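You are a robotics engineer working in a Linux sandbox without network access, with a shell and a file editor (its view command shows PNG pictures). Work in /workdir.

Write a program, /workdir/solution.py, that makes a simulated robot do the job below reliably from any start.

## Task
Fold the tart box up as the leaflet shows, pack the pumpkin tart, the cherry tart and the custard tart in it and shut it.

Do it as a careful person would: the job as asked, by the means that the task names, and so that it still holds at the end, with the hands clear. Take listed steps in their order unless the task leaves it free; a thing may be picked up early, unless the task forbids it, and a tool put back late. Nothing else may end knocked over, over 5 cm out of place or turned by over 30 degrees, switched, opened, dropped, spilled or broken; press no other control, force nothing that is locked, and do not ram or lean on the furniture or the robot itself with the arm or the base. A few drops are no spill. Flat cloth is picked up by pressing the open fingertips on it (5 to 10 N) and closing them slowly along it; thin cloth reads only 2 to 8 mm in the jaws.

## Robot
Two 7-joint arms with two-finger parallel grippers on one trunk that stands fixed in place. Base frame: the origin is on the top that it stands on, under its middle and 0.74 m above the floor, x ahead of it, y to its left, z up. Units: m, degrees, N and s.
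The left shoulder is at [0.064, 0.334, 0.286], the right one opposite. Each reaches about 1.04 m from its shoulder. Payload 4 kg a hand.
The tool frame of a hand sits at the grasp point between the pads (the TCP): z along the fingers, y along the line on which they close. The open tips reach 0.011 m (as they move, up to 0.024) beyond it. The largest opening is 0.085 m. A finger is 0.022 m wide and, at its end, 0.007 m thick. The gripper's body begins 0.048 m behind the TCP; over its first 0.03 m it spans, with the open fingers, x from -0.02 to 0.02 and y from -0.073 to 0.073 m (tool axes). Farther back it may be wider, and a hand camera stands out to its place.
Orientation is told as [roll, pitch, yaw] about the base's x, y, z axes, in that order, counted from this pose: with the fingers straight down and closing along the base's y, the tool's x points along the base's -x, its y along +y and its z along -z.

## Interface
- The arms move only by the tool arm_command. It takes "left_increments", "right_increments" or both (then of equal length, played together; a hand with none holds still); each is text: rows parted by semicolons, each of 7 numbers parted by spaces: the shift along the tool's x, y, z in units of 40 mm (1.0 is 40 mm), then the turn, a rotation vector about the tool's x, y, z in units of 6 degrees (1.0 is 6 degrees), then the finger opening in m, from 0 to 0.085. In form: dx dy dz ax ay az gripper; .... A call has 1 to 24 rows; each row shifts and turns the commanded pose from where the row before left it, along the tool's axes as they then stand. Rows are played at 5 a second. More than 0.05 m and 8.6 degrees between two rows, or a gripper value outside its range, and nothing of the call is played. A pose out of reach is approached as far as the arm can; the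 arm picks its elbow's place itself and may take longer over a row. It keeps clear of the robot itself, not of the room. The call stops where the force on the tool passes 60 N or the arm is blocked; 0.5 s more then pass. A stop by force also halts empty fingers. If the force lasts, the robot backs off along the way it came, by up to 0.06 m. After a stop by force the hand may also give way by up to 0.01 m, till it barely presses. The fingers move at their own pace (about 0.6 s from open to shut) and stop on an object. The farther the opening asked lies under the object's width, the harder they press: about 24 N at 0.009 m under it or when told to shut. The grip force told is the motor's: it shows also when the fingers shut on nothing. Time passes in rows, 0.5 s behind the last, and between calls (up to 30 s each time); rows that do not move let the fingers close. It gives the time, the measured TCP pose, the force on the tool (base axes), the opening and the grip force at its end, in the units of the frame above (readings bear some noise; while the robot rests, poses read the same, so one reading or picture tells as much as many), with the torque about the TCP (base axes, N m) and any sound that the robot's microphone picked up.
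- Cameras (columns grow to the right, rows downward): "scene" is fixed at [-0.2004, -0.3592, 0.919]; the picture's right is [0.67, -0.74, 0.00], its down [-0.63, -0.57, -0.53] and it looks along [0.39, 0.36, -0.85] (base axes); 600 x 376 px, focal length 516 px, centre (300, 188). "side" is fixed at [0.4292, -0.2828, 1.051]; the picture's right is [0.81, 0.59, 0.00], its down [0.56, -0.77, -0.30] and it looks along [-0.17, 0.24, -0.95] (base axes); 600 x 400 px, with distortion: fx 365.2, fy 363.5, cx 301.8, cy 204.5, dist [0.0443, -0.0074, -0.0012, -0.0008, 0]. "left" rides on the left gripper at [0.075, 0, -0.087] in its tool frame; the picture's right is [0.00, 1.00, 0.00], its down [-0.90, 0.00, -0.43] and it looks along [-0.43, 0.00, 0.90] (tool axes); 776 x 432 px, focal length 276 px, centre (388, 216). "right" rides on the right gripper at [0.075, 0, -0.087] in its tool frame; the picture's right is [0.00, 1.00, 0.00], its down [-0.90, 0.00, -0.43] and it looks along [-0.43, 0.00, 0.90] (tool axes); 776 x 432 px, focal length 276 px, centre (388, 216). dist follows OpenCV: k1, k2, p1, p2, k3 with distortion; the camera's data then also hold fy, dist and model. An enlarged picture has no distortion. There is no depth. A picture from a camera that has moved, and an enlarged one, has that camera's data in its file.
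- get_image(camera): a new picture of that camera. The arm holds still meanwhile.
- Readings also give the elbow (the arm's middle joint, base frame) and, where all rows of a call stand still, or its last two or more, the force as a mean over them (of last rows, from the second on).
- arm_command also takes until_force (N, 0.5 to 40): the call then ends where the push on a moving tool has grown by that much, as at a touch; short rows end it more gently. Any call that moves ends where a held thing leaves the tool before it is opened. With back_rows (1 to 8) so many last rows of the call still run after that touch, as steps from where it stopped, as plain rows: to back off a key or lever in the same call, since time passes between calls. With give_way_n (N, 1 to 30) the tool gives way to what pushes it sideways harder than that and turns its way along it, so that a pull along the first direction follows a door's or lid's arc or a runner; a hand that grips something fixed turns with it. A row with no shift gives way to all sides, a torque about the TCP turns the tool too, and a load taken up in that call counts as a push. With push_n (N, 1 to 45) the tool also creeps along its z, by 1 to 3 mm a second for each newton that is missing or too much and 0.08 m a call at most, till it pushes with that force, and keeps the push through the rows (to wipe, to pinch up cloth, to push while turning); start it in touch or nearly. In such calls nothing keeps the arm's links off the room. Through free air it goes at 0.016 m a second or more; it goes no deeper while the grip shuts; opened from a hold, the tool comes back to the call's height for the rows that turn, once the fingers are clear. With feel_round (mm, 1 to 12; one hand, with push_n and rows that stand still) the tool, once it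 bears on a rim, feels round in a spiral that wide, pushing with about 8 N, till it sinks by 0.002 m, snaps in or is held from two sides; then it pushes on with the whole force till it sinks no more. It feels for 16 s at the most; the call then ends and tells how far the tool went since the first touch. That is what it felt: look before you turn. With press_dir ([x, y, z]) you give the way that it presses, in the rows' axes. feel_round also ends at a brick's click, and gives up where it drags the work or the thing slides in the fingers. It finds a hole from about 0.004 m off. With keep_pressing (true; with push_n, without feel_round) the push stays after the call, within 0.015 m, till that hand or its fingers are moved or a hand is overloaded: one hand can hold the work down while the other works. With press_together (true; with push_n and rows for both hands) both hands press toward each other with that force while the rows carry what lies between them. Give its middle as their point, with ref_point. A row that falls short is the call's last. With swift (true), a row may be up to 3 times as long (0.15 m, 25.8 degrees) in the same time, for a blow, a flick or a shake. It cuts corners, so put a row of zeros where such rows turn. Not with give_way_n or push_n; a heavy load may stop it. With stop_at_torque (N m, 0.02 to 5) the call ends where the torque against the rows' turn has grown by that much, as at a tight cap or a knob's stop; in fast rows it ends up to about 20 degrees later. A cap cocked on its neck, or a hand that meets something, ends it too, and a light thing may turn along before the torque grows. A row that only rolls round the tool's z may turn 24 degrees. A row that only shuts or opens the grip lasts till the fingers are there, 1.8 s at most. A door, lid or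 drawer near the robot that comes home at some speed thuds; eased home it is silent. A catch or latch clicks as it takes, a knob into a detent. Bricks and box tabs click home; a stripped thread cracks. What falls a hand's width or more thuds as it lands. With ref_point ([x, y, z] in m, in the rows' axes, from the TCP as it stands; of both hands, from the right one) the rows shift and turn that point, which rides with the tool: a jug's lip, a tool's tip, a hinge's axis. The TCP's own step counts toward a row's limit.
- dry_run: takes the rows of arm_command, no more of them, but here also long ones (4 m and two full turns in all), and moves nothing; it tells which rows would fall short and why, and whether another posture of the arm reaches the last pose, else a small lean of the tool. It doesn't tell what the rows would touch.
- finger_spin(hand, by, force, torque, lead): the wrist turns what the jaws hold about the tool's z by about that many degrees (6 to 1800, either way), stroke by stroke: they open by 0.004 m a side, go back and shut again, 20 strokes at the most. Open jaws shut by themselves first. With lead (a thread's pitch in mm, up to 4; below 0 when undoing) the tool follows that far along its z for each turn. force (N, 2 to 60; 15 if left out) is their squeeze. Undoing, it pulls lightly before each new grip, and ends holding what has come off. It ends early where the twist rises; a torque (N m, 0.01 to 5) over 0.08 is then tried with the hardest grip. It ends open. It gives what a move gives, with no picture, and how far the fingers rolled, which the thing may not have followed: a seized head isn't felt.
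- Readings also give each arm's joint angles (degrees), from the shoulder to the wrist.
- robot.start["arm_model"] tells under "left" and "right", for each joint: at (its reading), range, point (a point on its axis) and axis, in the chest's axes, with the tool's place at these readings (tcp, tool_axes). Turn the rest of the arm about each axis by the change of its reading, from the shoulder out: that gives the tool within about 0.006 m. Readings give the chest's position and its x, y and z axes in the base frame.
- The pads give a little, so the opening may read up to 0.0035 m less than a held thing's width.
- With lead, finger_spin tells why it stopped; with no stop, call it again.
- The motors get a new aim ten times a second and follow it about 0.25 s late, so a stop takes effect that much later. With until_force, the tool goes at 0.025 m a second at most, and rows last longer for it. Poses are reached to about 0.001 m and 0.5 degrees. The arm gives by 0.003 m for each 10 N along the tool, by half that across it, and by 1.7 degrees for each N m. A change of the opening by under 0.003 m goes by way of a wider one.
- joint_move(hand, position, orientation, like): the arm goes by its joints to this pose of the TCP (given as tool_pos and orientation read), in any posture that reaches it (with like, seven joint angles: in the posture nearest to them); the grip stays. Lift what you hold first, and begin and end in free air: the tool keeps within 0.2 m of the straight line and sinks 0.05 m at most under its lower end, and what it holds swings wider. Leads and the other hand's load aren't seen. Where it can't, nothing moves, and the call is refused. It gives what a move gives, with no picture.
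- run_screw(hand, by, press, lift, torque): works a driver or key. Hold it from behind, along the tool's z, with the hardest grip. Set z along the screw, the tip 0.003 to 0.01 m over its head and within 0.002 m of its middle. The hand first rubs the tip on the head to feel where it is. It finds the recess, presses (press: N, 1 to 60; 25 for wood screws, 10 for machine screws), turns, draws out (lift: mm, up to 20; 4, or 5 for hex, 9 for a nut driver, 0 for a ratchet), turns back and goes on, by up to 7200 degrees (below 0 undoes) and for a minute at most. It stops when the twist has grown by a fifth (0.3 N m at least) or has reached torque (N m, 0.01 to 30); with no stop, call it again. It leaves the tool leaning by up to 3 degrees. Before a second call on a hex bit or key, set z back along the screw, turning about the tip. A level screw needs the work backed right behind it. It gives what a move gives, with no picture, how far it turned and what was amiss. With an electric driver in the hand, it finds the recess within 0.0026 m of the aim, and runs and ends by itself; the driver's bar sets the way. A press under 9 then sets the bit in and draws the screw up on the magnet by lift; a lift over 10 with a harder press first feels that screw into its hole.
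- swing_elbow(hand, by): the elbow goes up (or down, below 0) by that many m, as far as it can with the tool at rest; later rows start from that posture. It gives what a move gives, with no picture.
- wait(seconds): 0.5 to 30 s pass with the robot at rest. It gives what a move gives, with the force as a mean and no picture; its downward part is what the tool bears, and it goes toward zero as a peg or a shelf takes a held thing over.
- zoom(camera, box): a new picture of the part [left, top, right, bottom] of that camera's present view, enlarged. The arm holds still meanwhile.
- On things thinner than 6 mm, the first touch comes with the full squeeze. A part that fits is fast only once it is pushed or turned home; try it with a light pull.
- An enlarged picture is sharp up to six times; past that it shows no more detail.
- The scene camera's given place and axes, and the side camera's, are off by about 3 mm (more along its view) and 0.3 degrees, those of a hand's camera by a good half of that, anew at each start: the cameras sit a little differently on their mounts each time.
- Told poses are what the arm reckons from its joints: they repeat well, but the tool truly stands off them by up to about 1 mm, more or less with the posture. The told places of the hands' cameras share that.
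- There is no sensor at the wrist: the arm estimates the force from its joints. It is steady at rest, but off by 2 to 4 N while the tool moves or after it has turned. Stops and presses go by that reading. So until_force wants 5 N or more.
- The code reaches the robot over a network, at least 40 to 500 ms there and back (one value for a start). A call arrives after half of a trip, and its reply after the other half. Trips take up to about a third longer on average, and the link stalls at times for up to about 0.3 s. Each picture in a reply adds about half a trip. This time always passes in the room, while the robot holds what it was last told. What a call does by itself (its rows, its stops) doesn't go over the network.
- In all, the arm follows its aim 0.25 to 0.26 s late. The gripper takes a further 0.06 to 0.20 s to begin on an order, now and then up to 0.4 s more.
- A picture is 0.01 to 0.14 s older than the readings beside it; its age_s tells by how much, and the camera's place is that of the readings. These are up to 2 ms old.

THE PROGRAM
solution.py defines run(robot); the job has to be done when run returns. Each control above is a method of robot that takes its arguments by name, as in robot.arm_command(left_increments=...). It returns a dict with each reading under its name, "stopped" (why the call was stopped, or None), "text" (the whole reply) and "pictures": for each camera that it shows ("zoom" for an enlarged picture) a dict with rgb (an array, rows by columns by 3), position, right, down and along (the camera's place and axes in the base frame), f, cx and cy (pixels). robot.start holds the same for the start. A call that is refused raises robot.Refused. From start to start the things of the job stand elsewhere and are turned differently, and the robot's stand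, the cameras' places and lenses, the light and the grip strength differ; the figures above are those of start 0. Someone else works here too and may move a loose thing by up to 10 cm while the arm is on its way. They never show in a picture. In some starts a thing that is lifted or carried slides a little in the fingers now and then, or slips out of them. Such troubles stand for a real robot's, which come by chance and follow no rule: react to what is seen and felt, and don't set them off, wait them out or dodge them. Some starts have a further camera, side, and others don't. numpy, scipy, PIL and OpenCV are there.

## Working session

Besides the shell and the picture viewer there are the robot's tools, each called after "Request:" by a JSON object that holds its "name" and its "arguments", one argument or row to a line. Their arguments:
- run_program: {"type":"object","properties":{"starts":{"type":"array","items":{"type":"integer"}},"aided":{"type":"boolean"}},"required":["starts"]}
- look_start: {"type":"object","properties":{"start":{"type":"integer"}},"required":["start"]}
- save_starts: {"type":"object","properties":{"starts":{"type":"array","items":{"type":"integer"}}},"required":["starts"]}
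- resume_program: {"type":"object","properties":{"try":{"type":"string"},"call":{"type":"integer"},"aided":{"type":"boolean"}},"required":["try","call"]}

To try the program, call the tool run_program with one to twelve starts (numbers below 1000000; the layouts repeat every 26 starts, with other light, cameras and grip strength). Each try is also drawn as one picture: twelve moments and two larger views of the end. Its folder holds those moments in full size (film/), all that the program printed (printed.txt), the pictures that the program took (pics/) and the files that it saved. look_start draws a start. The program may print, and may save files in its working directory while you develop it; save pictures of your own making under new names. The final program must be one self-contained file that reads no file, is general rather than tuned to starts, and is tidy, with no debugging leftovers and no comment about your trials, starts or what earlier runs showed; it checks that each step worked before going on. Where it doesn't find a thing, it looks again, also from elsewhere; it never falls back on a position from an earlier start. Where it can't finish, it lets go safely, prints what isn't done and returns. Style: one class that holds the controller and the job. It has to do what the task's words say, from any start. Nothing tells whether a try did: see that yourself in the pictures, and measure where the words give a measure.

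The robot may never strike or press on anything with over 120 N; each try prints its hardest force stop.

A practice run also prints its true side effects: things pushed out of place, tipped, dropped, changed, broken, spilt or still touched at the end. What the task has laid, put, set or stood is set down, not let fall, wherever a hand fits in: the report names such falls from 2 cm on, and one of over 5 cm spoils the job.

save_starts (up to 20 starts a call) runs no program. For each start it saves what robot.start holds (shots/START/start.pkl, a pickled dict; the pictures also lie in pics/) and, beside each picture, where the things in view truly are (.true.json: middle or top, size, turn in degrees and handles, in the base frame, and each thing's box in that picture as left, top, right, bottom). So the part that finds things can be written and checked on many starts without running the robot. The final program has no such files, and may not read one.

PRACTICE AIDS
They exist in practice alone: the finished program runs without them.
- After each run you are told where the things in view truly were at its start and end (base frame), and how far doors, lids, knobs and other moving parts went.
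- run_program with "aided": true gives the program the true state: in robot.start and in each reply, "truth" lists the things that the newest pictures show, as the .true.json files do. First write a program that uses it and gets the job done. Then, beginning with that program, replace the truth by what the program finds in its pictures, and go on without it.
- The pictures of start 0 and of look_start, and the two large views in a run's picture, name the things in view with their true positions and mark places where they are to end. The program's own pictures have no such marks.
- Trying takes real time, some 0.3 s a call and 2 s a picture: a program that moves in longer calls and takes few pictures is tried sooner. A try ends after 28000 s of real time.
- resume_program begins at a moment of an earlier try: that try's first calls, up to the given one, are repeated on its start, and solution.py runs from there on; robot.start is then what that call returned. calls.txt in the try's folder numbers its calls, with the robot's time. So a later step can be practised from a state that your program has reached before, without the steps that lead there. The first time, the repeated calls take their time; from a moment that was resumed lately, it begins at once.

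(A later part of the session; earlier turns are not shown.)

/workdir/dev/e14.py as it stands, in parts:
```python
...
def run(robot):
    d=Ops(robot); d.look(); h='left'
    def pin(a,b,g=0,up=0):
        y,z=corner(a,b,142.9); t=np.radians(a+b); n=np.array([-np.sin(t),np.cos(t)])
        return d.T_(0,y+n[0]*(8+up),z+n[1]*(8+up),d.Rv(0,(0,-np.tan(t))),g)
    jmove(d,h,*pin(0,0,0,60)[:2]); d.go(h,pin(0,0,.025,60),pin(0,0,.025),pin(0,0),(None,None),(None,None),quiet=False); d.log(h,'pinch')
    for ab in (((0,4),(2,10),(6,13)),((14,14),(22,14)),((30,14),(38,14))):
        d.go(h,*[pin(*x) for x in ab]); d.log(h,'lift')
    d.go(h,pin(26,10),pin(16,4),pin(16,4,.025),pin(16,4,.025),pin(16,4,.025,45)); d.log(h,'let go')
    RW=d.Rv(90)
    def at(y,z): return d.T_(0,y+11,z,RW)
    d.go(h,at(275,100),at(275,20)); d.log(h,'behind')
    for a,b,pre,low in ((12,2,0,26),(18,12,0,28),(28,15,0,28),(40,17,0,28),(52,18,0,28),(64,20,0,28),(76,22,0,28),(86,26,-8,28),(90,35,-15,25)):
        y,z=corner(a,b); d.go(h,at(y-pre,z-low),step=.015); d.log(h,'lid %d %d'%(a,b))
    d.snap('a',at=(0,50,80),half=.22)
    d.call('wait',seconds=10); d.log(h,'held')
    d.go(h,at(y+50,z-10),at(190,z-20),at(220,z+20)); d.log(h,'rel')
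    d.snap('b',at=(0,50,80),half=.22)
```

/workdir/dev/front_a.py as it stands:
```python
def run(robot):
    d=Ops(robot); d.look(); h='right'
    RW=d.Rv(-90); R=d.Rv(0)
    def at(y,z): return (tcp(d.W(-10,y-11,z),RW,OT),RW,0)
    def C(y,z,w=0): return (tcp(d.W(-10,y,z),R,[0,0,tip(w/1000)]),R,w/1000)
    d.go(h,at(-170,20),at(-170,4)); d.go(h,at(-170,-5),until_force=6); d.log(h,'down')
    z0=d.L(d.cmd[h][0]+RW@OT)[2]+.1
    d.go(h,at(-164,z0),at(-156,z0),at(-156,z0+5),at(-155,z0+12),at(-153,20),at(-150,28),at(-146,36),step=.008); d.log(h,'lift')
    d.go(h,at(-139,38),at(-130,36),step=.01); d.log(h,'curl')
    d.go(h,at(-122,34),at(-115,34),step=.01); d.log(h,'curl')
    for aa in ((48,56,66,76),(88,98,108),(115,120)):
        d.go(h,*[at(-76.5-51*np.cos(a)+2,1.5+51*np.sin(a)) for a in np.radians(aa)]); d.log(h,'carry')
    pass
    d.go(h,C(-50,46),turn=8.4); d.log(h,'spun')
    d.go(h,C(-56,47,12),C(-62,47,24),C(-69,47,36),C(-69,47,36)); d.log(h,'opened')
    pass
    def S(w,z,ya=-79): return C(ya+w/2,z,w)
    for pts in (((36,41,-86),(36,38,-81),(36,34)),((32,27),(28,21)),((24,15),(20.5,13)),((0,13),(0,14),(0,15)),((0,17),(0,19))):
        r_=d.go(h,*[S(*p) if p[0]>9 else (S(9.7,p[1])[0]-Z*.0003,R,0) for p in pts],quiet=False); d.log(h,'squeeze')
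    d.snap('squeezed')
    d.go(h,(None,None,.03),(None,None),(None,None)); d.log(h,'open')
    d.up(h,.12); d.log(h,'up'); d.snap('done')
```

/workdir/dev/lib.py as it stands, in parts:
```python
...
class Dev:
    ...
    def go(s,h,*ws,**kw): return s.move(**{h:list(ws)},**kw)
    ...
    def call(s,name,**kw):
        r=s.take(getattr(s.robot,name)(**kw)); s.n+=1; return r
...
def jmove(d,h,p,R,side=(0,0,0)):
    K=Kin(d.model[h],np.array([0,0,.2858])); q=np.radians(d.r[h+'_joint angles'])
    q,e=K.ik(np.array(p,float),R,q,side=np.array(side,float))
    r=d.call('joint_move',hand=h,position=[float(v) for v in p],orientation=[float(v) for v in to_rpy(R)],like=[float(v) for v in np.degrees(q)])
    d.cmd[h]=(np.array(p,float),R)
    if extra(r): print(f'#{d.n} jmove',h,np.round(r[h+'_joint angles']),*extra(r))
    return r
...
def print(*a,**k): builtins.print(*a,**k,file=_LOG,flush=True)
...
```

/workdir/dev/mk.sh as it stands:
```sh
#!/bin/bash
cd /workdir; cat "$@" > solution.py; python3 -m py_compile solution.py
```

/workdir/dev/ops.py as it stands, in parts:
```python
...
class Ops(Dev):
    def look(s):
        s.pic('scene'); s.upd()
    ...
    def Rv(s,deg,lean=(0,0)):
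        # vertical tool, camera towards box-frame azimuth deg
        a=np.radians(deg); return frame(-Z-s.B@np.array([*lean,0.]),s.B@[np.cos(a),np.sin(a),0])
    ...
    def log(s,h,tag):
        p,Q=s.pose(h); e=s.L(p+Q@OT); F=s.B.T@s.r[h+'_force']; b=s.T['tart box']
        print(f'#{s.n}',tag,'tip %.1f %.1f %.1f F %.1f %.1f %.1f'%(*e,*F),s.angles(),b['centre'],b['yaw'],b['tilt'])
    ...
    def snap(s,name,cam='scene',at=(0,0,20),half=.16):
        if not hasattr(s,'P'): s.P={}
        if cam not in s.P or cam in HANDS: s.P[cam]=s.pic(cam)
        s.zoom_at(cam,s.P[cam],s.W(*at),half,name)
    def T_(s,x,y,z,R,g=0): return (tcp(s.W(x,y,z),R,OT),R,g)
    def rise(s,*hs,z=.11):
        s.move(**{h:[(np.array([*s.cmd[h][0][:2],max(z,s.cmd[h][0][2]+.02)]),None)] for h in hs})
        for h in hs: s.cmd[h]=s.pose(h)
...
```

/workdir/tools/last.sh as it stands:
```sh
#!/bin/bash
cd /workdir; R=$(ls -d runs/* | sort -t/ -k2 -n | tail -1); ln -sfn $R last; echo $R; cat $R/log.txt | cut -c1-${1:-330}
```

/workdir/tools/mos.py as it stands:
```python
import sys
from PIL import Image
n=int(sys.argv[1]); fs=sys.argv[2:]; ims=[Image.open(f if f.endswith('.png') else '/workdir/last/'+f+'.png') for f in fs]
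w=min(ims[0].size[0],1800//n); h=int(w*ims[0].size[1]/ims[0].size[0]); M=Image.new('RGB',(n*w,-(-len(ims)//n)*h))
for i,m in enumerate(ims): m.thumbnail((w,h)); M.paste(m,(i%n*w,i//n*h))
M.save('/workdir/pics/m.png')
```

Request:
{"name": "resume_program", "arguments": {
  "try": "033_start16",
  "call": 184,
  "aided": true
}}

```text
start 16: the program ran to its end; ended at 557 s after 22 calls; force stops 0; side effects: tart box roll is still touched; picture: runs/034_start16/film.png
truly, at the start (base frame, m): tart box middle [0.255, 0.086, 0.002], turned 95.0 degrees; pumpkin tart middle [0.197, -0.267, 0.019], turned -48.0 degrees; tart box inside top [0.253, 0.086, 0.003], turned 95.0 degrees; cherry tart middle [0.261, -0.209, 0.019], turned -48.0 degrees; custard tart middle [0.325, -0.152, 0.019], turned -48.0 degrees; tart box inner wall middle [0.399, 0.097, 0.002], turned to 0.0 degrees (shut 90.0, open 0.0); tart box left front ear middle [0.362, -0.01, 0.002], turned to -0.0 degrees (shut 90.0, open 0.0); tart box wall top middle [0.375, 0.096, 0.002], turned to 0.0 degrees (shut 90.0, open 0.0); tart box front wall middle [0.352, 0.094, 0.002], turned to -0.0 degrees (shut 90.0, open 0.0); tart box left side middle [0.263, -0.018, 0.002], turned to 0.0 degrees (shut 90.0, open 0.0); tart box right front ear middle [0.345, 0.198, 0.002], turned to -0.0 degrees (shut 90.0, open 0.0); tart board middle [0.261, -0.209, 0.005], turned -48.0 degrees
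truly, at the end (base frame, m): tart box middle [0.28, 0.058, 0.002], turned -10.0 degrees; pumpkin tart middle [0.197, -0.267, 0.019], turned -48.0 degrees; tart box inside top [0.281, 0.06, 0.003], turned -10.0 degrees; cherry tart middle [0.261, -0.209, 0.019], turned -48.0 degrees; custard tart middle [0.325, -0.152, 0.019], turned -48.0 degrees; tart box inner wall middle [0.268, -0.011, 0.022], turned to 85.8 degrees (shut 90.0, open 0.0); tart box wall top middle [0.268, -0.013, 0.042], turned to 94.1 degrees (shut 90.0, open 0.0); tart box front wall middle [0.267, -0.017, 0.022], turned to 90.7 degrees (shut 90.0, open 0.0); tart box right front ear middle [0.325, -0.024, 0.022], turned to 90.4 degrees (shut 90.0, open 0.0); tart box left front ear middle [0.21, -0.004, 0.022], turned to 90.6 degrees (shut 90.0, open 0.0); tart box right side middle [0.363, 0.043, 0.022], turned to 89.8 degrees (shut 90.0, open 0.0); tart box left side middle [0.198, 0.073, 0.022], turned to 89.9 degrees (shut 90.0, open 0.0); tart box lid flap middle [0.32, 0.276, 0.105], turned to 87.8 degrees (shut 90.0, open 0.0); tart box left back ear middle [0.234, 0.142, 0.022], turned to 87.5 degrees (shut 90.0, open 0.0); tart box right back ear middle [0.354, 0.123, 0.022], turned to 80.6 degrees (shut 90.0, open 0.0); tart box back wall middle [0.298, 0.154, 0.003], turned to 5.4 degrees (shut 90.0, open 0.0)
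truly, parts that move: tart box inner wall turns from 90 (shut) to 0 (open) degrees: 0 at the start, 0 to 97.4 on the way, 85.8 at the end; tart box left front ear turns from 90 (shut) to 0 (open) degrees: -0 at the start, -0 to 90.6 on the way, 90.6 at the end; tart box wall top turns from 90 (shut) to 0 (open) degrees: 0 at the start, 0 to 94.1 on the way, 94.1 at the end; tart box front wall turns from 90 (shut) to 0 (open) degrees: -0 at the start, -0 to 90.7 on the way, 90.7 at the end; tart box left side turns from 90 (shut) to 0 (open) degrees: 0 at the start, 0 to 90 on the way, 89.9 at the end; tart box right front ear turns from 90 (shut) to 0 (open) degrees: -0 at the start, -0 to 90.4 on the way, 90.4 at the end; tart box lid turns from 90 (shut) to 0 (open) degrees: 0.1 at the start, 0 to 71.5 on the way, 31.8 at the end; tart box lid flap turns from 90 (shut) to 0 (open) degrees: 87.6 at the start, 85.3 to 91.3 on the way, 87.8 at the end
```

```bash
cd /workdir; tools/last.sh; python3 tools/mos.py 2 a b
```

```text
runs/034_start16
#3  | l z=34.3 err=[-0.   0.7 -0. ] 0.3d F=[-1.4, 4.5, -2.9] w=2.7
#3 pinch tip -0.1 261.0 9.5 F -2.2 4.2 -2.9 inner_wall=85 Lback_ear=88 Llid_wing=88 Lside=90 lid_flap=90 Rback_ear=80 Rlid_wing=87 Rside=90 wall_top=94 [0.28, 0.055, 0.002] -10.0 0
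#4 lift tip -0.2 251.5 60.1 F 0.2 3.8 -0.3 back_wall=9 lid=10 lid_flap=91 [0.28, 0.056, 0.002] -10.0 0
#5 lift tip -0.5 226.4 107.3 F -0.2 2.5 0.3 back_wall=19 lid=18 lid_flap=89 [0.28, 0.056, 0.002] -10.0 0
#6 lift tip -0.4 189.4 143.8 F 0.1 0.3 -2.3 back_wall=22 lid=33 lid_flap=85 [0.28, 0.057, 0.003] -10.0 1
#7  the left wrist leant on something, up to 6 N | l z=135.0 err=[-0.2  0.4  0.2] 0.2d F=[-1.3, 0.7, 0.1] w=24.8
#7 let go tip -0.2 232.3 111.7 F -1.4 0.5 0.1 back_wall=5 lid=11 lid_flap=88 [0.28, 0.057, 0.002] -10.0 0
#8 behind tip -0.7 286.1 19.8 F -1.8 1.8 0.1  [0.28, 0.057, 0.002] -10.0 0
#9 lid 12 2 tip -0.7 269.4 19.4 F -2.6 8.7 1.0 lid=12 [0.28, 0.057, 0.002] -10.0 0
#10 lid 18 12 tip -0.4 252.6 59.2 F -2.2 8.0 -0.7 back_wall=9 lid=23 [0.28, 0.057, 0.002] -10.0 0
#11 lid 28 15 tip -0.1 229.3 91.5 F -3.4 4.4 -1.3 back_wall=17 lid=29 [0.28, 0.057, 0.002] -10.0 0
#12 lid 40 17 tip -0.0 197.2 120.5 F -1.8 2.9 -1.8 back_wall=21 lid=41 Rback_ear=81 [0.28, 0.057, 0.002] -10.0 0
#13 lid 52 18 tip 0.4 161.8 141.6 F -2.4 2.6 0.6 lid=55 [0.28, 0.057, 0.002] -10.0 0
#14 lid 64 20 tip 0.1 120.8 154.1 F -3.4 3.8 -0.8 back_wall=22 lid=72 [0.28, 0.057, 0.002] -10.0 0
#15 lid 76 22 tip -0.5 77.2 155.8 F -1.4 3.4 1.6 back_wall=5 lid=32 [0.28, 0.057, 0.002] -10.0 0
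#16 lid 86 26 tip -0.3 44.5 148.2 F -3.1 1.3 -1.8  [0.28, 0.057, 0.002] -10.0 0
#17 lid 90 35 tip -0.5 19.4 135.3 F -3.1 2.7 -1.3  [0.28, 0.058, 0.002] -10.0 0
#20 held tip -0.3 19.5 135.6 F -4.1 3.1 -1.8 front_wall=91 Rfront_ear=90 [0.28, 0.058, 0.002] -10.0 0
#21 rel tip -0.2 231.3 180.3 F -1.9 2.4 -1.2  [0.28, 0.058, 0.002] -10.0 0
```

```bash
cd /workdir
python3 - <<'E'
s=open('/workdir/dev/e14.py').read()
s=s.replace("    jmove(d,h,*pin(0,0,0,60)[:2]); d.go(h,pin(0,0,.025,60),","""    R=d.Rv(0)
    def ea(a,gap=0,z=14,rho=30):
        a=np.radians(a); t=np.array([-np.sin(a),np.cos(a),0]); n=np.array([np.cos(a),np.sin(a),0])
        return d.T_(*(np.array([86,73.3,z])+rho*t+(11*abs(n[0])+12*abs(n[1])+1.5+gap)*n),R)
    jmove(d,h,*ea(80,8,70)[:2]); d.go(h,ea(80,8),*[ea(a) for a in (80,100,120,140,155,165)]); d.log(h,'ear'); d.call('wait',seconds=6); d.log(h,'ear')
    d.go(h,ea(140),ea(110),ea(88),ea(88,0,70)); d.log(h,'ear')
    d.go(h,pin(0,0,.025,60),""").replace("((30,14),(38,14))","((28,14),(32,14))")
open('/workdir/dev/e14.py','w').write(s)
E
dev/mk.sh dev/lib.py dev/ops.py dev/e14.py
```

```text
(no output)
```

Request:
{"name": "resume_program", "arguments": {
  "try": "033_start16",
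  "call": 184,
  "aided": true
}}

```text
start 16: the program ran to its end; ended at 569 s after 25 calls; force stops 0; side effects: tart box roll is still touched; picture: runs/035_start16/film.png
truly, at the start (base frame, m): tart box middle [0.255, 0.086, 0.002], turned 95.0 degrees; pumpkin tart middle [0.197, -0.267, 0.019], turned -48.0 degrees; tart box inside top [0.253, 0.086, 0.003], turned 95.0 degrees; cherry tart middle [0.261, -0.209, 0.019], turned -48.0 degrees; custard tart middle [0.325, -0.152, 0.019], turned -48.0 degrees; tart box inner wall middle [0.399, 0.097, 0.002], turned to 0.0 degrees (shut 90.0, open 0.0); tart box left front ear middle [0.362, -0.01, 0.002], turned to -0.0 degrees (shut 90.0, open 0.0); tart box wall top middle [0.375, 0.096, 0.002], turned to 0.0 degrees (shut 90.0, open 0.0); tart box front wall middle [0.352, 0.094, 0.002], turned to -0.0 degrees (shut 90.0, open 0.0); tart box left side middle [0.263, -0.018, 0.002], turned to 0.0 degrees (shut 90.0, open 0.0); tart box right front ear middle [0.345, 0.198, 0.002], turned to -0.0 degrees (shut 90.0, open 0.0); tart board middle [0.261, -0.209, 0.005], turned -48.0 degrees
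truly, at the end (base frame, m): tart box middle [0.28, 0.057, 0.002], turned -10.0 degrees; pumpkin tart middle [0.197, -0.267, 0.019], turned -48.0 degrees; tart box inside top [0.281, 0.059, 0.003], turned -10.0 degrees; cherry tart middle [0.261, -0.209, 0.019], turned -48.0 degrees; custard tart middle [0.325, -0.152, 0.019], turned -48.0 degrees; tart box inner wall middle [0.268, -0.011, 0.022], turned to 85.9 degrees (shut 90.0, open 0.0); tart box wall top middle [0.267, -0.014, 0.042], turned to 94.1 degrees (shut 90.0, open 0.0); tart box front wall middle [0.267, -0.018, 0.022], turned to 90.7 degrees (shut 90.0, open 0.0); tart box right front ear middle [0.325, -0.025, 0.022], turned to 90.4 degrees (shut 90.0, open 0.0); tart box left front ear middle [0.21, -0.004, 0.022], turned to 90.5 degrees (shut 90.0, open 0.0); tart box lid flap middle [0.307, 0.205, 0.169], turned to 87.8 degrees (shut 90.0, open 0.0); tart box right side middle [0.363, 0.042, 0.022], turned to 89.8 degrees (shut 90.0, open 0.0); tart box left side middle [0.198, 0.072, 0.022], turned to 89.8 degrees (shut 90.0, open 0.0); tart box right back ear middle [0.353, 0.115, 0.022], turned to 97.8 degrees (shut 90.0, open 0.0); tart box left back ear middle [0.234, 0.141, 0.022], turned to 88.0 degrees (shut 90.0, open 0.0); tart box back wall middle [0.297, 0.147, 0.017], turned to 47.1 degrees (shut 90.0, open 0.0)
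truly, parts that move: tart box inner wall turns from 90 (shut) to 0 (open) degrees: 0 at the start, 0 to 85.9 on the way, 85.9 at the end; tart box left front ear turns from 90 (shut) to 0 (open) degrees: -0 at the start, -0 to 90.5 on the way, 90.5 at the end; tart box wall top turns from 90 (shut) to 0 (open) degrees: 0 at the start, 0 to 94.1 on the way, 94.1 at the end; tart box front wall turns from 90 (shut) to 0 (open) degrees: -0 at the start, -0 to 90.7 on the way, 90.7 at the end; tart box left side turns from 90 (shut) to 0 (open) degrees: 0 at the start, 0 to 90 on the way, 89.8 at the end; tart box right front ear turns from 90 (shut) to 0 (open) degrees: -0 at the start, -0 to 90.4 on the way, 90.4 at the end; tart box right side turns from 90 (shut) to 0 (open) degrees: 89.8 at the start, 89.8 to 89.8 on the way, 89.8 at the end; tart box left back ear turns from 90 (shut) to 0 (open) degrees: 87.5 at the start, 87.5 to 88 on the way, 88 at the end
```

```bash
cd /workdir; tools/last.sh; python3 tools/mos.py 2 a b
```

```text
runs/035_start16
#3 ear tip 63.7 47.9 14.1 F -1.6 0.4 -1.7 front_wall=91 inner_wall=85 Lback_ear=88 Lside=90 Rback_ear=165 Rfront_ear=90 Rlid_wing=87 Rside=90 wall_top=94 [0.28, 0.055, 0.002] -10.0 0
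#4 ear tip 63.6 48.2 14.1 F -2.3 0.4 -2.9  [0.28, 0.056, 0.002] -10.0 0
#5 ear tip 55.8 88.6 70.7 F -1.7 0.3 -0.3 Rback_ear=98 [0.28, 0.056, 0.002] -10.0 0
#6  | l z=34.5 err=[-0.6  1.2  0.2] 0.3d F=[-2.3, 3.0, -0.6] w=2.7
#6 pinch tip -0.7 261.4 9.7 F -2.8 2.5 -0.6 Llid_wing=88 lid_flap=90 [0.28, 0.056, 0.002] -10.0 0
#7 lift tip -0.8 251.8 60.7 F -0.2 5.6 1.1 lid=9 lid_flap=91 [0.28, 0.056, 0.002] -10.0 0
#8 lift tip -1.0 226.3 107.8 F 0.8 2.0 -1.4 lid=18 lid_flap=89 [0.28, 0.056, 0.002] -10.0 0
#9 lift tip -0.7 205.3 131.2 F -2.0 2.5 -0.5 lid=22 lid_flap=88 [0.28, 0.056, 0.002] -10.0 0
#10 let go tip -0.5 231.9 111.9 F -0.9 -0.4 0.4 lid=6 [0.28, 0.057, 0.002] -10.0 0
#11 behind tip -0.1 286.4 20.2 F -2.6 3.5 -0.5  [0.28, 0.057, 0.002] -10.0 0
#12 lid 12 2 tip -0.6 271.3 19.8 F -2.4 11.7 0.2  [0.28, 0.057, 0.002] -10.0 0
#13 lid 18 12 tip -0.0 255.8 60.1 F -4.1 14.0 3.9 lid=24 lid_flap=90 [0.28, 0.057, 0.001] -10.0 0
#14 lid 28 15 tip -0.3 229.6 91.3 F -3.2 5.2 -0.4 lid_flap=88 [0.28, 0.057, 0.002] -10.0 0
#15 lid 40 17 tip -0.4 197.6 121.4 F -2.2 2.7 0.0 lid=29 [0.28, 0.057, 0.002] -10.0 0
#16 lid 52 18 tip -0.0 161.5 141.1 F -2.9 4.3 0.4 lid=34 [0.28, 0.057, 0.002] -10.0 0
#17 lid 64 20 tip -0.4 120.2 153.3 F -2.4 3.5 -1.5  [0.28, 0.057, 0.002] -10.0 0
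#18 lid 76 22 tip -0.4 76.9 155.5 F -1.7 3.9 -0.8 back_wall=70 [0.28, 0.057, 0.002] -10.0 0
#19 lid 86 26 tip 0.0 44.2 148.0 F -0.2 6.0 -1.7 back_wall=84 lid=32 [0.28, 0.057, 0.002] -10.0 0
#20 lid 90 35 tip -0.6 19.9 135.7 F -3.0 3.8 0.6 back_wall=91 lid=36 [0.28, 0.057, 0.002] -10.0 0
#23 held tip -0.5 20.2 135.8 F -3.0 5.3 -1.4  [0.28, 0.057, 0.002] -10.0 0
#24 rel tip -0.7 231.5 180.4 F -1.2 1.4 -2.0 back_wall=47 lid=18 [0.28, 0.057, 0.002] -10.0 0
```

View /workdir/pics/m.png

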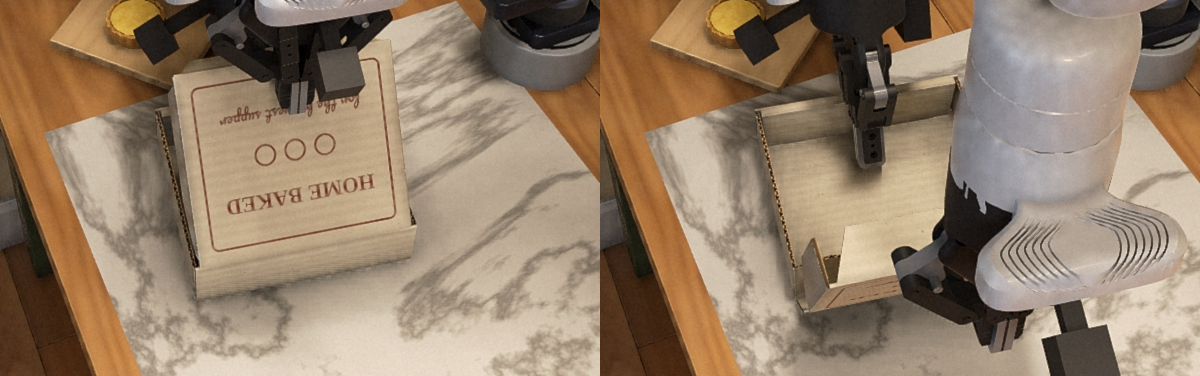

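```bash
cd /workdir
cat > dev/e15.py <<'E'
def corner(a,b,L=144.4):
    a,b=np.radians([a,a+b]); return 76.5+40.9*np.cos(a)+L*np.cos(b),1.5+40.9*np.sin(a)+L*np.sin(b)
def run(robot):
    d=Ops(robot); d.look(); h='left'; RW=d.Rv(90); RH=d.Rv(0,(0,-.5))
    d.rise('right',z=.1)
    d.go('right',d.T_(0,-95,75,d.Rv(0,(0,-.3))),d.T_(0,-95,15,d.Rv(0,(0,-.3))),d.T_(0,-86,15,d.Rv(0,(0,-.3))))
    def at(y,z): return d.T_(0,y+11,z,RW)
    d.go(h,at(220,120),at(170,125)); d.log(h,'behind')
    for a,b in ((64,20),(76,26),(88,34)):
        y,z=corner(a,b,120); d.go(h,at(y,z),step=.02); d.log(h,'lid %d %d'%(a,b))
    for b in (45,55,65,72,77,81,85,88,90):
        y,z=corner(90,b,120); t=np.radians(b); d.go(h,at(y+1.5*np.cos(t),z+1.5*np.sin(t)),step=.012); d.log(h,'lid %d'%b)
        if b==77: d.snap('a',at=(0,0,40),half=.16)
        if d.r['left_force'][2]>9: break
    d.snap('b',at=(0,0,40),half=.16)
    d.call('wait',seconds=3); d.log(h,'held')
    for k in (3,5,10,20,40): d.go(h,(d.cmd[h][0]+Z*k/1000,None)); d.log(h,'up')
    d.snap('c',at=(0,0,40),half=.16)
E
dev/mk.sh dev/lib.py dev/ops.py dev/e15.py; tail -2 runs/035_start16/calls.txt
```

```text
208 567.9 s arm_command
209 568.4 s zoom
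```

Request:
{"name": "resume_program", "arguments": {
  "try": "035_start16",
  "call": 208,
  "aided": true
}}

```text
start 16: the program ran to its end; ended at 594 s after 18 calls; force stops 0; side effects: tart box front is still touched; picture: runs/036_start16/film.png
truly, at the start (base frame, m): tart box middle [0.255, 0.086, 0.002], turned 95.0 degrees; pumpkin tart middle [0.197, -0.267, 0.019], turned -48.0 degrees; tart box inside top [0.253, 0.086, 0.003], turned 95.0 degrees; cherry tart middle [0.261, -0.209, 0.019], turned -48.0 degrees; custard tart middle [0.325, -0.152, 0.019], turned -48.0 degrees; tart box inner wall middle [0.399, 0.097, 0.002], turned to 0.0 degrees (shut 90.0, open 0.0); tart box left front ear middle [0.362, -0.01, 0.002], turned to -0.0 degrees (shut 90.0, open 0.0); tart box wall top middle [0.375, 0.096, 0.002], turned to 0.0 degrees (shut 90.0, open 0.0); tart box front wall middle [0.352, 0.094, 0.002], turned to -0.0 degrees (shut 90.0, open 0.0); tart box left side middle [0.263, -0.018, 0.002], turned to 0.0 degrees (shut 90.0, open 0.0); tart box right front ear middle [0.345, 0.198, 0.002], turned to -0.0 degrees (shut 90.0, open 0.0); tart board middle [0.261, -0.209, 0.005], turned -48.0 degrees
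truly, at the end (base frame, m): tart box middle [0.282, 0.057, 0.002], turned -11.0 degrees; pumpkin tart middle [0.197, -0.267, 0.019], turned -48.0 degrees; tart box inside top [0.283, 0.059, 0.003], turned -11.0 degrees; cherry tart middle [0.261, -0.209, 0.019], turned -48.0 degrees; custard tart middle [0.325, -0.152, 0.019], turned -48.0 degrees; tart box wall top middle [0.268, -0.015, 0.042], turned to 93.7 degrees (shut 90.0, open 0.0); tart box front wall middle [0.267, -0.018, 0.022], turned to 89.3 degrees (shut 90.0, open 0.0); tart box inner wall middle [0.269, -0.011, 0.022], turned to 85.3 degrees (shut 90.0, open 0.0); tart box left front ear middle [0.211, -0.003, 0.022], turned to 89.5 degrees (shut 90.0, open 0.0); tart box right front ear middle [0.325, -0.026, 0.022], turned to 89.5 degrees (shut 90.0, open 0.0); tart box left side middle [0.2, 0.074, 0.022], turned to 89.8 degrees (shut 90.0, open 0.0); tart box right side middle [0.365, 0.041, 0.022], turned to 89.7 degrees (shut 90.0, open 0.0); tart box lid flap middle [0.311, 0.2, 0.169], turned to 87.7 degrees (shut 90.0, open 0.0); tart box right back ear middle [0.356, 0.114, 0.022], turned to 97.6 degrees (shut 90.0, open 0.0); tart board middle [0.261, -0.209, 0.005], turned -48.0 degrees; tart box left back ear middle [0.237, 0.142, 0.022], turned to 88.0 degrees (shut 90.0, open 0.0)
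truly, parts that move: tart box inner wall turns from 90 (shut) to 0 (open) degrees: 0 at the start, 0 to 85.9 on the way, 85.3 at the end; tart box left front ear turns from 90 (shut) to 0 (open) degrees: -0 at the start, -0 to 89.5 on the way, 89.5 at the end; tart box wall top turns from 90 (shut) to 0 (open) degrees: 0 at the start, 0 to 94.1 on the way, 93.7 at the end; tart box front wall turns from 90 (shut) to 0 (open) degrees: -0 at the start, -0 to 90.7 on the way, 89.3 at the end; tart box left side turns from 90 (shut) to 0 (open) degrees: 0 at the start, 0 to 90 on the way, 89.8 at the end; tart box right front ear turns from 90 (shut) to 0 (open) degrees: -0 at the start, -0 to 90.4 on the way, 89.5 at the end; tart box right side turns from 90 (shut) to 0 (open) degrees: 89.8 at the start, 89.7 to 89.8 on the way, 89.7 at the end; tart box left back ear turns from 90 (shut) to 0 (open) degrees: 87.5 at the start, 87.5 to 88.1 on the way, 88 at the end
```

```bash
cd /workdir; tools/last.sh; python3 tools/mos.py 3 a b c
```

```text
runs/036_start16
#4 behind tip 0.7 180.4 124.9 F -2.0 3.2 -0.7 back_wall=47 front_wall=89 inner_wall=85 Llid_wing=88 Lside=90 lid=18 lid_flap=88 Rfront_ear=90 Rlid_wing=87 Rside=90 wall_top=94 [0.28, 0.058, 0.002] -10.0 0
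#5 lid 64 20 tip 0.2 117.4 158.0 F -3.6 1.8 -1.4 back_wall=64 lid=21 [0.281, 0.058, 0.003] -10.0 1
#6 lid 76 26 tip 0.4 71.3 157.8 F -2.6 3.4 -1.5 back_wall=78 lid=24 [0.281, 0.058, 0.003] -11.0 1
#7 lid 88 34 tip -0.0 24.5 143.9 F -3.9 3.1 -2.2 back_wall=91 lid=32 [0.281, 0.058, 0.003] -11.0 1
#8 lid 45 tip -0.0 3.0 128.0 F -2.6 2.7 0.2 lid=44 [0.281, 0.058, 0.004] -11.0 2
#9 lid 55 tip 0.1 -4.9 117.0 F -3.3 14.9 14.9 lid=50 lid_flap=79 [0.281, 0.055, 0.002] -11.0 0
#12 held tip 0.1 -4.8 116.9 F -3.6 15.4 14.6 lid_flap=78 [0.281, 0.055, 0.002] -11.0 0
#13 up tip 0.1 -4.4 118.0 F -2.2 16.2 11.5 lid_flap=80 [0.281, 0.055, 0.002] -11.0 0
#14 up tip -0.1 -6.2 121.1 F -3.8 11.2 4.4 lid=48 lid_flap=89 [0.28, 0.052, 0.003] -11.0 1
#15 up tip 0.3 -8.8 130.5 F -2.1 3.1 0.7 lid=46 lid_flap=102 [0.282, 0.058, 0.01] -11.0 6
#16 up tip 1.0 -10.2 150.5 F -1.0 3.3 0.0 back_wall=89 lid=41 lid_flap=88 [0.283, 0.061, 0.013] -11.0 9
#17 up tip 0.0 -10.0 189.8 F -2.2 -1.0 -1.2 Lback_ear=88 lid=24 Rback_ear=98 [0.282, 0.057, 0.002] -11.0 0Traceback (most recent call last):
  File "/workdir/tools/mos.py", line 3, in <module>
    n=int(sys.argv[1]); fs=sys.argv[2:]; ims=[Image.open(f if f.endswith('.png') else '/workdir/last/'+f+'.png') for f in fs]
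                                              ~~~~~~~~~~^^^^^^^^^^^^^^^^^^^^^^^^^^^^^^^^^^^^^^^^^^^^^^^^^^^^^^^^
    fp = builtins.open(filename, "rb")
FileNotFoundError: [Errno 2] No such file or directory: '/workdir/last/a.png'
```

```bash
cd /workdir; python3 tools/mos.py 2 b c
```

```text
(no output)
```

View /workdir/pics/m.png

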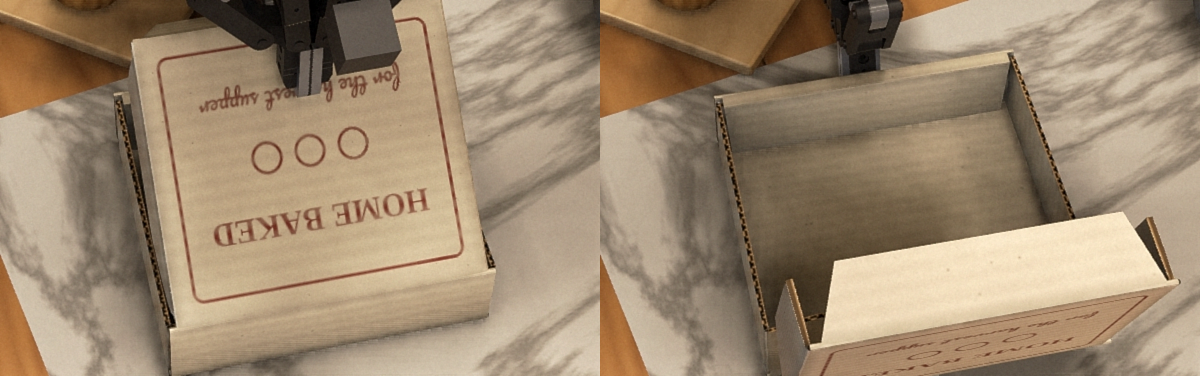

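```bash
cd /workdir; python3 - <<'E'
s=open('/workdir/dev/e15.py').read()
s=s.replace("    for b in (45,55,65,72,77,81,85,88,90):\n","    d.go('right',d.T_(0,-140,20,d.Rv(0,(0,-.3)))); d.log(h,'stop gone')\n    for b in (45,55,65,72,77,81,85,88,90):\n")
s=s.replace("(3,5,10,20,40)","(3,8,30)")
open('/workdir/dev/e15.py','w').write(s)
E
dev/mk.sh dev/lib.py dev/ops.py dev/e15.py
```

```text
(no output)
```

Request:
{"name": "resume_program", "arguments": {
  "try": "035_start16",
  "call": 208,
  "aided": true
}}

```text
start 16: the program ran to its end; ended at 600 s after 23 calls; force stops 0; side effects: tart box lid is still touched; picture: runs/037_start16/film.png
truly, at the start (base frame, m): tart box middle [0.255, 0.086, 0.002], turned 95.0 degrees; pumpkin tart middle [0.197, -0.267, 0.019], turned -48.0 degrees; tart box inside top [0.253, 0.086, 0.003], turned 95.0 degrees; cherry tart middle [0.261, -0.209, 0.019], turned -48.0 degrees; custard tart middle [0.325, -0.152, 0.019], turned -48.0 degrees; tart box inner wall middle [0.399, 0.097, 0.002], turned to 0.0 degrees (shut 90.0, open 0.0); tart box left front ear middle [0.362, -0.01, 0.002], turned to -0.0 degrees (shut 90.0, open 0.0); tart box wall top middle [0.375, 0.096, 0.002], turned to 0.0 degrees (shut 90.0, open 0.0); tart box front wall middle [0.352, 0.094, 0.002], turned to -0.0 degrees (shut 90.0, open 0.0); tart box left side middle [0.263, -0.018, 0.002], turned to 0.0 degrees (shut 90.0, open 0.0); tart box right front ear middle [0.345, 0.198, 0.002], turned to -0.0 degrees (shut 90.0, open 0.0); tart board middle [0.261, -0.209, 0.005], turned -48.0 degrees
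truly, at the end (base frame, m): tart box middle [0.272, 0.011, 0.002], turned -8.0 degrees; pumpkin tart middle [0.197, -0.267, 0.019], turned -48.0 degrees; tart box inside top [0.272, 0.012, 0.003], turned -8.0 degrees; cherry tart middle [0.261, -0.21, 0.019], turned -48.0 degrees; custard tart middle [0.325, -0.152, 0.019], turned -48.0 degrees; tart box wall top middle [0.261, -0.062, 0.042], turned to 93.8 degrees (shut 90.0, open 0.0); tart box front wall middle [0.261, -0.065, 0.022], turned to 89.3 degrees (shut 90.0, open 0.0); tart box inner wall middle [0.262, -0.058, 0.022], turned to 85.2 degrees (shut 90.0, open 0.0); tart box lid middle [0.275, 0.033, 0.082], turned to 62.8 degrees (shut 90.0, open 0.0); tart box lid flap middle [0.265, -0.036, 0.109], turned to 85.4 degrees (shut 90.0, open 0.0); tart box right front ear middle [0.319, -0.07, 0.022], turned to 89.5 degrees (shut 90.0, open 0.0); tart box right lid wing middle [0.353, 0.01, 0.071], turned to 87.2 degrees (shut 90.0, open 0.0); tart box left lid wing middle [0.194, 0.033, 0.071], turned to 87.7 degrees (shut 90.0, open 0.0); tart box back wall middle [0.283, 0.089, 0.022], turned to 83.2 degrees (shut 90.0, open 0.0); tart board middle [0.261, -0.21, 0.005], turned -48.0 degrees; tart box right back ear middle [0.342, 0.071, 0.022], turned to 97.5 degrees (shut 90.0, open 0.0)
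truly, parts that move: tart box inner wall turns from 90 (shut) to 0 (open) degrees: 0 at the start, 0 to 85.9 on the way, 85.2 at the end; tart box left front ear turns from 90 (shut) to 0 (open) degrees: -0 at the start, -0 to -0 on the way, -0 at the end; tart box wall top turns from 90 (shut) to 0 (open) degrees: 0 at the start, 0 to 94.1 on the way, 93.8 at the end; tart box front wall turns from 90 (shut) to 0 (open) degrees: -0 at the start, -0 to 90.7 on the way, 89.3 at the end; tart box left side turns from 90 (shut) to 0 (open) degrees: 0 at the start, 0 to 89.8 on the way, 89.8 at the end; tart box right front ear turns from 90 (shut) to 0 (open) degrees: -0 at the start, -0 to 90.4 on the way, 89.5 at the end; tart box lid flap turns from 90 (shut) to 0 (open) degrees: 87.8 at the start, 85.4 to 87.8 on the way, 85.4 at the end; tart box right side turns from 90 (shut) to 0 (open) degrees: 89.8 at the start, 89.8 to 89.8 on the way, 89.8 at the end
```

```bash
cd /workdir; tools/last.sh; python3 tools/mos.py 2 b c
```

```text
runs/037_start16
#4 behind tip 0.7 180.4 124.9 F -2.0 3.2 -0.7 back_wall=47 front_wall=89 inner_wall=85 Llid_wing=88 Lside=90 lid=18 lid_flap=88 Rfront_ear=90 Rlid_wing=87 Rside=90 wall_top=94 [0.28, 0.058, 0.002] -10.0 0
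#5 lid 64 20 tip 0.2 117.4 158.0 F -3.6 1.8 -1.4 back_wall=64 lid=21 [0.281, 0.058, 0.003] -10.0 1
#6 lid 76 26 tip 0.4 71.3 157.8 F -2.6 3.4 -1.5 back_wall=78 lid=24 [0.281, 0.058, 0.003] -11.0 1
#7 lid 88 34 tip -0.0 24.5 143.9 F -3.9 3.1 -2.2 back_wall=91 lid=32 [0.281, 0.058, 0.003] -11.0 1
#8 stop gone tip -0.2 24.8 144.1 F -2.5 3.1 -2.0 lid=26 [0.273, 0.012, 0.002] -10.0 0
#9 lid 45 tip -0.3 2.9 127.9 F -2.0 1.4 -0.2 back_wall=88 lid=28 [0.273, 0.012, 0.002] -9.0 0
#10 lid 55 tip 0.2 -10.2 112.1 F -3.2 4.3 0.2 back_wall=91 lid=36 [0.273, 0.012, 0.002] -9.0 0
#11 lid 65 tip 0.5 -21.0 94.5 F -2.2 2.6 1.9 Lback_ear=90 lid=50 Rback_ear=98 [0.273, 0.012, 0.002] -9.0 0
#12 lid 72 tip 0.5 -26.5 80.7 F -2.8 3.5 2.1 lid=60 [0.273, 0.012, 0.002] -9.0 0
#13 lid 77 tip 0.2 -29.4 70.6 F -2.1 0.8 0.4 lid=68 [0.273, 0.012, 0.002] -9.0 0
#16 lid 81 tip -0.1 -30.8 62.5 F -0.8 2.2 -0.1 lid=74 [0.273, 0.012, 0.002] -9.0 0
#17 lid 85 tip 0.2 -31.8 59.7 F -4.9 3.7 14.7 lid=76 [0.273, 0.012, 0.002] -9.0 0
#19 held tip 0.3 -31.9 59.7 F -5.3 3.2 14.5 lid_flap=86 [0.273, 0.011, 0.002] -9.0 0
#20 up tip 0.4 -31.9 59.8 F -4.5 3.1 7.9  [0.273, 0.011, 0.002] -9.0 0
#21 up tip 0.2 -32.1 64.9 F -2.2 2.5 -1.7 lid=73 [0.273, 0.011, 0.002] -9.0 0
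#22 up tip 0.0 -32.2 95.6 F -2.0 2.6 -0.4 back_wall=83 lid=63 [0.272, 0.011, 0.002] -8.0 0
```

```bash
cd /workdir
cat > dev/e16.py <<'E'
def corner(a,b,L=144.4):
    a,b=np.radians([a,a+b]); return 76.5+40.9*np.cos(a)+L*np.cos(b),1.5+40.9*np.sin(a)+L*np.sin(b)
def run(robot):
    d=Ops(robot); d.look(); h='left'; R=d.Rv(0); RW=d.Rv(90)
    def pin(a,b,g=0,up=0):
        y,z=corner(a,b,142.9); t=np.radians(a+b); n=np.array([-np.sin(t),np.cos(t)])
        return d.T_(0,y-1+n[0]*(8+up),z+n[1]*(8+up),d.Rv(0,(0,-np.tan(t))),g)
    def ea(a,gap=0,z=14,rho=30):
        a=np.radians(a); t=np.array([-np.sin(a),np.cos(a),0]); n=np.array([np.cos(a),np.sin(a),0])
        return d.T_(*(np.array([86,73.3,z])+rho*t+(11*abs(n[0])+12*abs(n[1])+1.5+gap)*n),R)
    def at(y,z): return d.T_(0,y+11,z,RW)
    jmove(d,h,*ea(80,8,70)[:2]); d.go(h,ea(80,8),*[ea(a) for a in (80,100,120,140,155,165)]); d.call('wait',seconds=3)
    d.go(h,ea(140),ea(110),ea(88),ea(88,0,70)); d.log(h,'ear')
    d.go(h,at(270,70),at(266,22),*[at(260.3-11+u,z) for u,z in ((0,18),(-8,14),(-16,13),(-20,9),(-20,7))]); d.log(h,'flap'); d.call('wait',seconds=10); d.log(h,'flap')
    d.go(h,at(245,20),at(265,25),at(265,60)); d.log(h,'flap')
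    d.go(h,pin(0,0,.03,50),pin(0,0,.03),pin(0,0),(None,None),(None,None),*[pin(*x) for x in ((0,4),(2,10),(6,13),(14,14),(22,14),(30,14))]); d.log(h,'lift')
    d.go(h,pin(24,10),pin(16,4),pin(16,4,.03),pin(16,4,.03),pin(16,4,.03,45)); d.log(h,'let go')
    d.go(h,at(275,100),at(275,20)); ws=[]
    for a,b,pre,low in ((12,2,-3,26),(18,12,-3,28),(28,15,-2,28),(40,17,0,28),(52,18,0,28),(64,20,0,28),(76,22,0,28),(86,26,-8,28),(90,35,-15,25)):
        y,z=corner(a,b); ws.append(at(y-pre,z-low))
    d.go(h,*ws,step=.03); d.log(h,'up')
    d.go(h,at(y+50,z-10),at(175,125)); d.log(h,'rel')
    RS=d.Rv(-90,(0,-.3)); d.rise('right',z=.1)
    d.go('right',d.T_(0,-100,75,RS),d.T_(0,-100,15,RS),d.T_(0,-90,15,RS))
    d.go(h,*[at(*corner(a,b,120)) for a,b in ((64,20),(76,26),(88,34))],step=.03); d.log(h,'lid')
    for b in (45,55,65,72,77,81,85,88,90):
        y,z=corner(90,b,120); t=np.radians(b); d.go(h,at(y+1.5*np.cos(t),z+1.5*np.sin(t)),step=.012); d.log(h,'lid %d'%b)
        if b==65: d.go('right',d.T_(0,-140,20,RS)); d.log(h,'stop gone')
        if d.r['left_force'][2]>9: break
    d.snap('b',at=(0,0,40),half=.16)
    for k in (3,8,30,60): d.go(h,(d.cmd[h][0]+Z*k/1000,None)); d.log(h,'up')
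    d.snap('c',at=(0,0,40),half=.16)
E
dev/mk.sh dev/lib.py dev/ops.py dev/e16.py
```

```text
(no output)
```

Request:
{"name": "resume_program", "arguments": {
  "try": "033_start16",
  "call": 184,
  "aided": true
}}

```text
start 16: the program ran to its end; ended at 586 s after 33 calls; force stops 0; side effects: none; picture: runs/038_start16/film.png
truly, at the start (base frame, m): tart box middle [0.255, 0.086, 0.002], turned 95.0 degrees; pumpkin tart middle [0.197, -0.267, 0.019], turned -48.0 degrees; tart box inside top [0.253, 0.086, 0.003], turned 95.0 degrees; cherry tart middle [0.261, -0.209, 0.019], turned -48.0 degrees; custard tart middle [0.325, -0.152, 0.019], turned -48.0 degrees; tart box inner wall middle [0.399, 0.097, 0.002], turned to 0.0 degrees (shut 90.0, open 0.0); tart box left front ear middle [0.362, -0.01, 0.002], turned to -0.0 degrees (shut 90.0, open 0.0); tart box wall top middle [0.375, 0.096, 0.002], turned to 0.0 degrees (shut 90.0, open 0.0); tart box front wall middle [0.352, 0.094, 0.002], turned to -0.0 degrees (shut 90.0, open 0.0); tart box left side middle [0.263, -0.018, 0.002], turned to 0.0 degrees (shut 90.0, open 0.0); tart box right front ear middle [0.345, 0.198, 0.002], turned to -0.0 degrees (shut 90.0, open 0.0); tart board middle [0.261, -0.209, 0.005], turned -48.0 degrees
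truly, at the end (base frame, m): tart box middle [0.278, 0.047, 0.002], turned -10.0 degrees; pumpkin tart middle [0.197, -0.267, 0.019], turned -48.0 degrees; tart box inside top [0.279, 0.049, 0.003], turned -10.0 degrees; cherry tart middle [0.261, -0.209, 0.019], turned -48.0 degrees; custard tart middle [0.325, -0.152, 0.019], turned -48.0 degrees; tart box wall top middle [0.265, -0.025, 0.042], turned to 93.6 degrees (shut 90.0, open 0.0); tart box front wall middle [0.265, -0.029, 0.022], turned to 89.3 degrees (shut 90.0, open 0.0); tart box inner wall middle [0.266, -0.022, 0.022], turned to 85.4 degrees (shut 90.0, open 0.0); tart box lid flap middle [0.289, 0.107, 0.169], turned to 97.1 degrees (shut 90.0, open 0.0); tart box left front ear middle [0.208, -0.015, 0.022], turned to 89.5 degrees (shut 90.0, open 0.0); tart box right front ear middle [0.323, -0.036, 0.022], turned to 89.5 degrees (shut 90.0, open 0.0); tart board middle [0.261, -0.209, 0.005], turned -48.0 degrees; tart box lid middle [0.294, 0.135, 0.104], turned to 50.1 degrees (shut 90.0, open 0.0); tart box left lid wing middle [0.212, 0.134, 0.104], turned to 87.7 degrees (shut 90.0, open 0.0); tart box right lid wing middle [0.37, 0.105, 0.104], turned to 87.3 degrees (shut 90.0, open 0.0); tart box left side middle [0.195, 0.062, 0.022], turned to 89.8 degrees (shut 90.0, open 0.0)
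truly, parts that move: tart box inner wall turns from 90 (shut) to 0 (open) degrees: 0 at the start, 0 to 86 on the way, 85.4 at the end; tart box left front ear turns from 90 (shut) to 0 (open) degrees: -0 at the start, -0 to 89.5 on the way, 89.5 at the end; tart box wall top turns from 90 (shut) to 0 (open) degrees: 0 at the start, 0 to 94.1 on the way, 93.6 at the end; tart box front wall turns from 90 (shut) to 0 (open) degrees: -0 at the start, -0 to 90.8 on the way, 89.3 at the end; tart box left side turns from 90 (shut) to 0 (open) degrees: 0 at the start, 0 to 90 on the way, 89.8 at the end; tart box right front ear turns from 90 (shut) to 0 (open) degrees: -0 at the start, -0 to 90.4 on the way, 89.5 at the end; tart box right side turns from 90 (shut) to 0 (open) degrees: 89.8 at the start, 89.7 to 89.8 on the way, 89.7 at the end; tart box left back ear turns from 90 (shut) to 0 (open) degrees: 87.5 at the start, 87.5 to 87.5 on the way, 87.5 at the end
```

```bash
cd /workdir; tools/last.sh; python3 tools/mos.py 2 b c
```

```text
runs/038_start16
#5 ear tip 56.3 88.4 70.5 F -0.7 -0.6 -1.3 front_wall=91 inner_wall=86 Lback_ear=88 Lside=90 Rback_ear=95 Rfront_ear=90 Rlid_wing=87 Rside=90 wall_top=94 [0.28, 0.056, 0.002] -10.0 0
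#6 flap tip -0.1 240.0 7.6 F -2.2 3.8 -1.8 Llid_wing=88 lid_flap=170 [0.28, 0.056, 0.002] -10.0 0
#7 flap tip -0.5 240.3 7.6 F -1.7 3.4 -1.4  [0.28, 0.056, 0.002] -10.0 0
#8 flap tip 0.2 276.0 60.1 F -2.8 3.5 -1.2 lid_flap=102 [0.28, 0.056, 0.002] -10.0 0
#9 lift tip -0.8 208.5 127.5 F -1.8 3.9 0.0 lid=24 lid_flap=88 [0.28, 0.057, 0.002] -10.0 0
#10 let go tip -0.5 230.5 112.3 F -1.6 1.2 -1.5 lid=6 lid_flap=90 [0.28, 0.057, 0.002] -10.0 0
#12 up tip 0.4 19.5 136.6 F -1.5 4.6 1.2 back_wall=87 lid=41 lid_flap=97 [0.28, 0.057, 0.002] -10.0 0
#13 rel tip -0.4 185.7 126.2 F -2.8 2.3 0.7 lid=20 [0.28, 0.057, 0.002] -10.0 0
#16 lid tip -0.6 24.4 144.9 F -2.5 1.9 -1.7 front_wall=89 lid=34 Rfront_ear=90 [0.28, 0.054, 0.005] -10.0 3
#17 lid 45 tip -0.2 3.0 129.2 F -0.8 2.0 -1.4 back_wall=91 lid=42 [0.28, 0.053, 0.005] -10.0 2
#18 lid 55 tip -0.2 -10.2 113.2 F -3.6 4.3 -0.1 lid=53 [0.28, 0.053, 0.005] -10.0 2
#19 lid 65 tip 0.2 -20.8 95.3 F -2.4 3.8 -0.7 lid=63 [0.28, 0.053, 0.004] -10.0 2
#20 stop gone tip 0.1 -21.1 95.8 F -0.6 4.0 -0.6  [0.279, 0.051, 0.002] -10.0 0
#21 lid 72 tip 0.1 -26.4 82.0 F -2.3 1.7 1.5 lid=70 [0.279, 0.05, 0.002] -10.0 0
#22 lid 77 tip -0.5 -29.6 72.6 F -0.6 0.6 -0.5 lid=75 [0.279, 0.049, 0.002] -10.0 0
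#23 lid 81 tip 0.1 -30.8 63.8 F -2.2 2.5 -0.3 lid=79 [0.279, 0.049, 0.002] -10.0 0
#24 lid 85 tip -0.7 -32.9 55.3 F -1.9 0.7 -1.1 lid=83 [0.279, 0.048, 0.002] -10.0 0
#25 lid 88 tip 0.3 -33.0 49.1 F -2.8 3.2 -0.2 lid=86 [0.279, 0.048, 0.002] -10.0 0
#26 lid 90 tip -0.2 -33.1 45.1 F -1.5 2.2 -1.1 lid=88 [0.279, 0.048, 0.002] -10.0 0
#29 up tip 0.0 -33.1 48.3 F -2.2 1.3 -0.6 lid=87 [0.279, 0.048, 0.002] -10.0 0
#30 up tip -0.0 -32.9 56.4 F -2.0 4.5 -0.4 lid=84 [0.279, 0.048, 0.002] -10.0 0
#31 up tip -0.3 -33.1 86.3 F -2.7 2.5 0.4 lid=75 [0.278, 0.047, 0.002] -10.0 0
#32 up tip -0.4 -32.6 145.9 F -3.5 1.8 -1.0 lid=50 [0.278, 0.047, 0.002] -10.0 0
```

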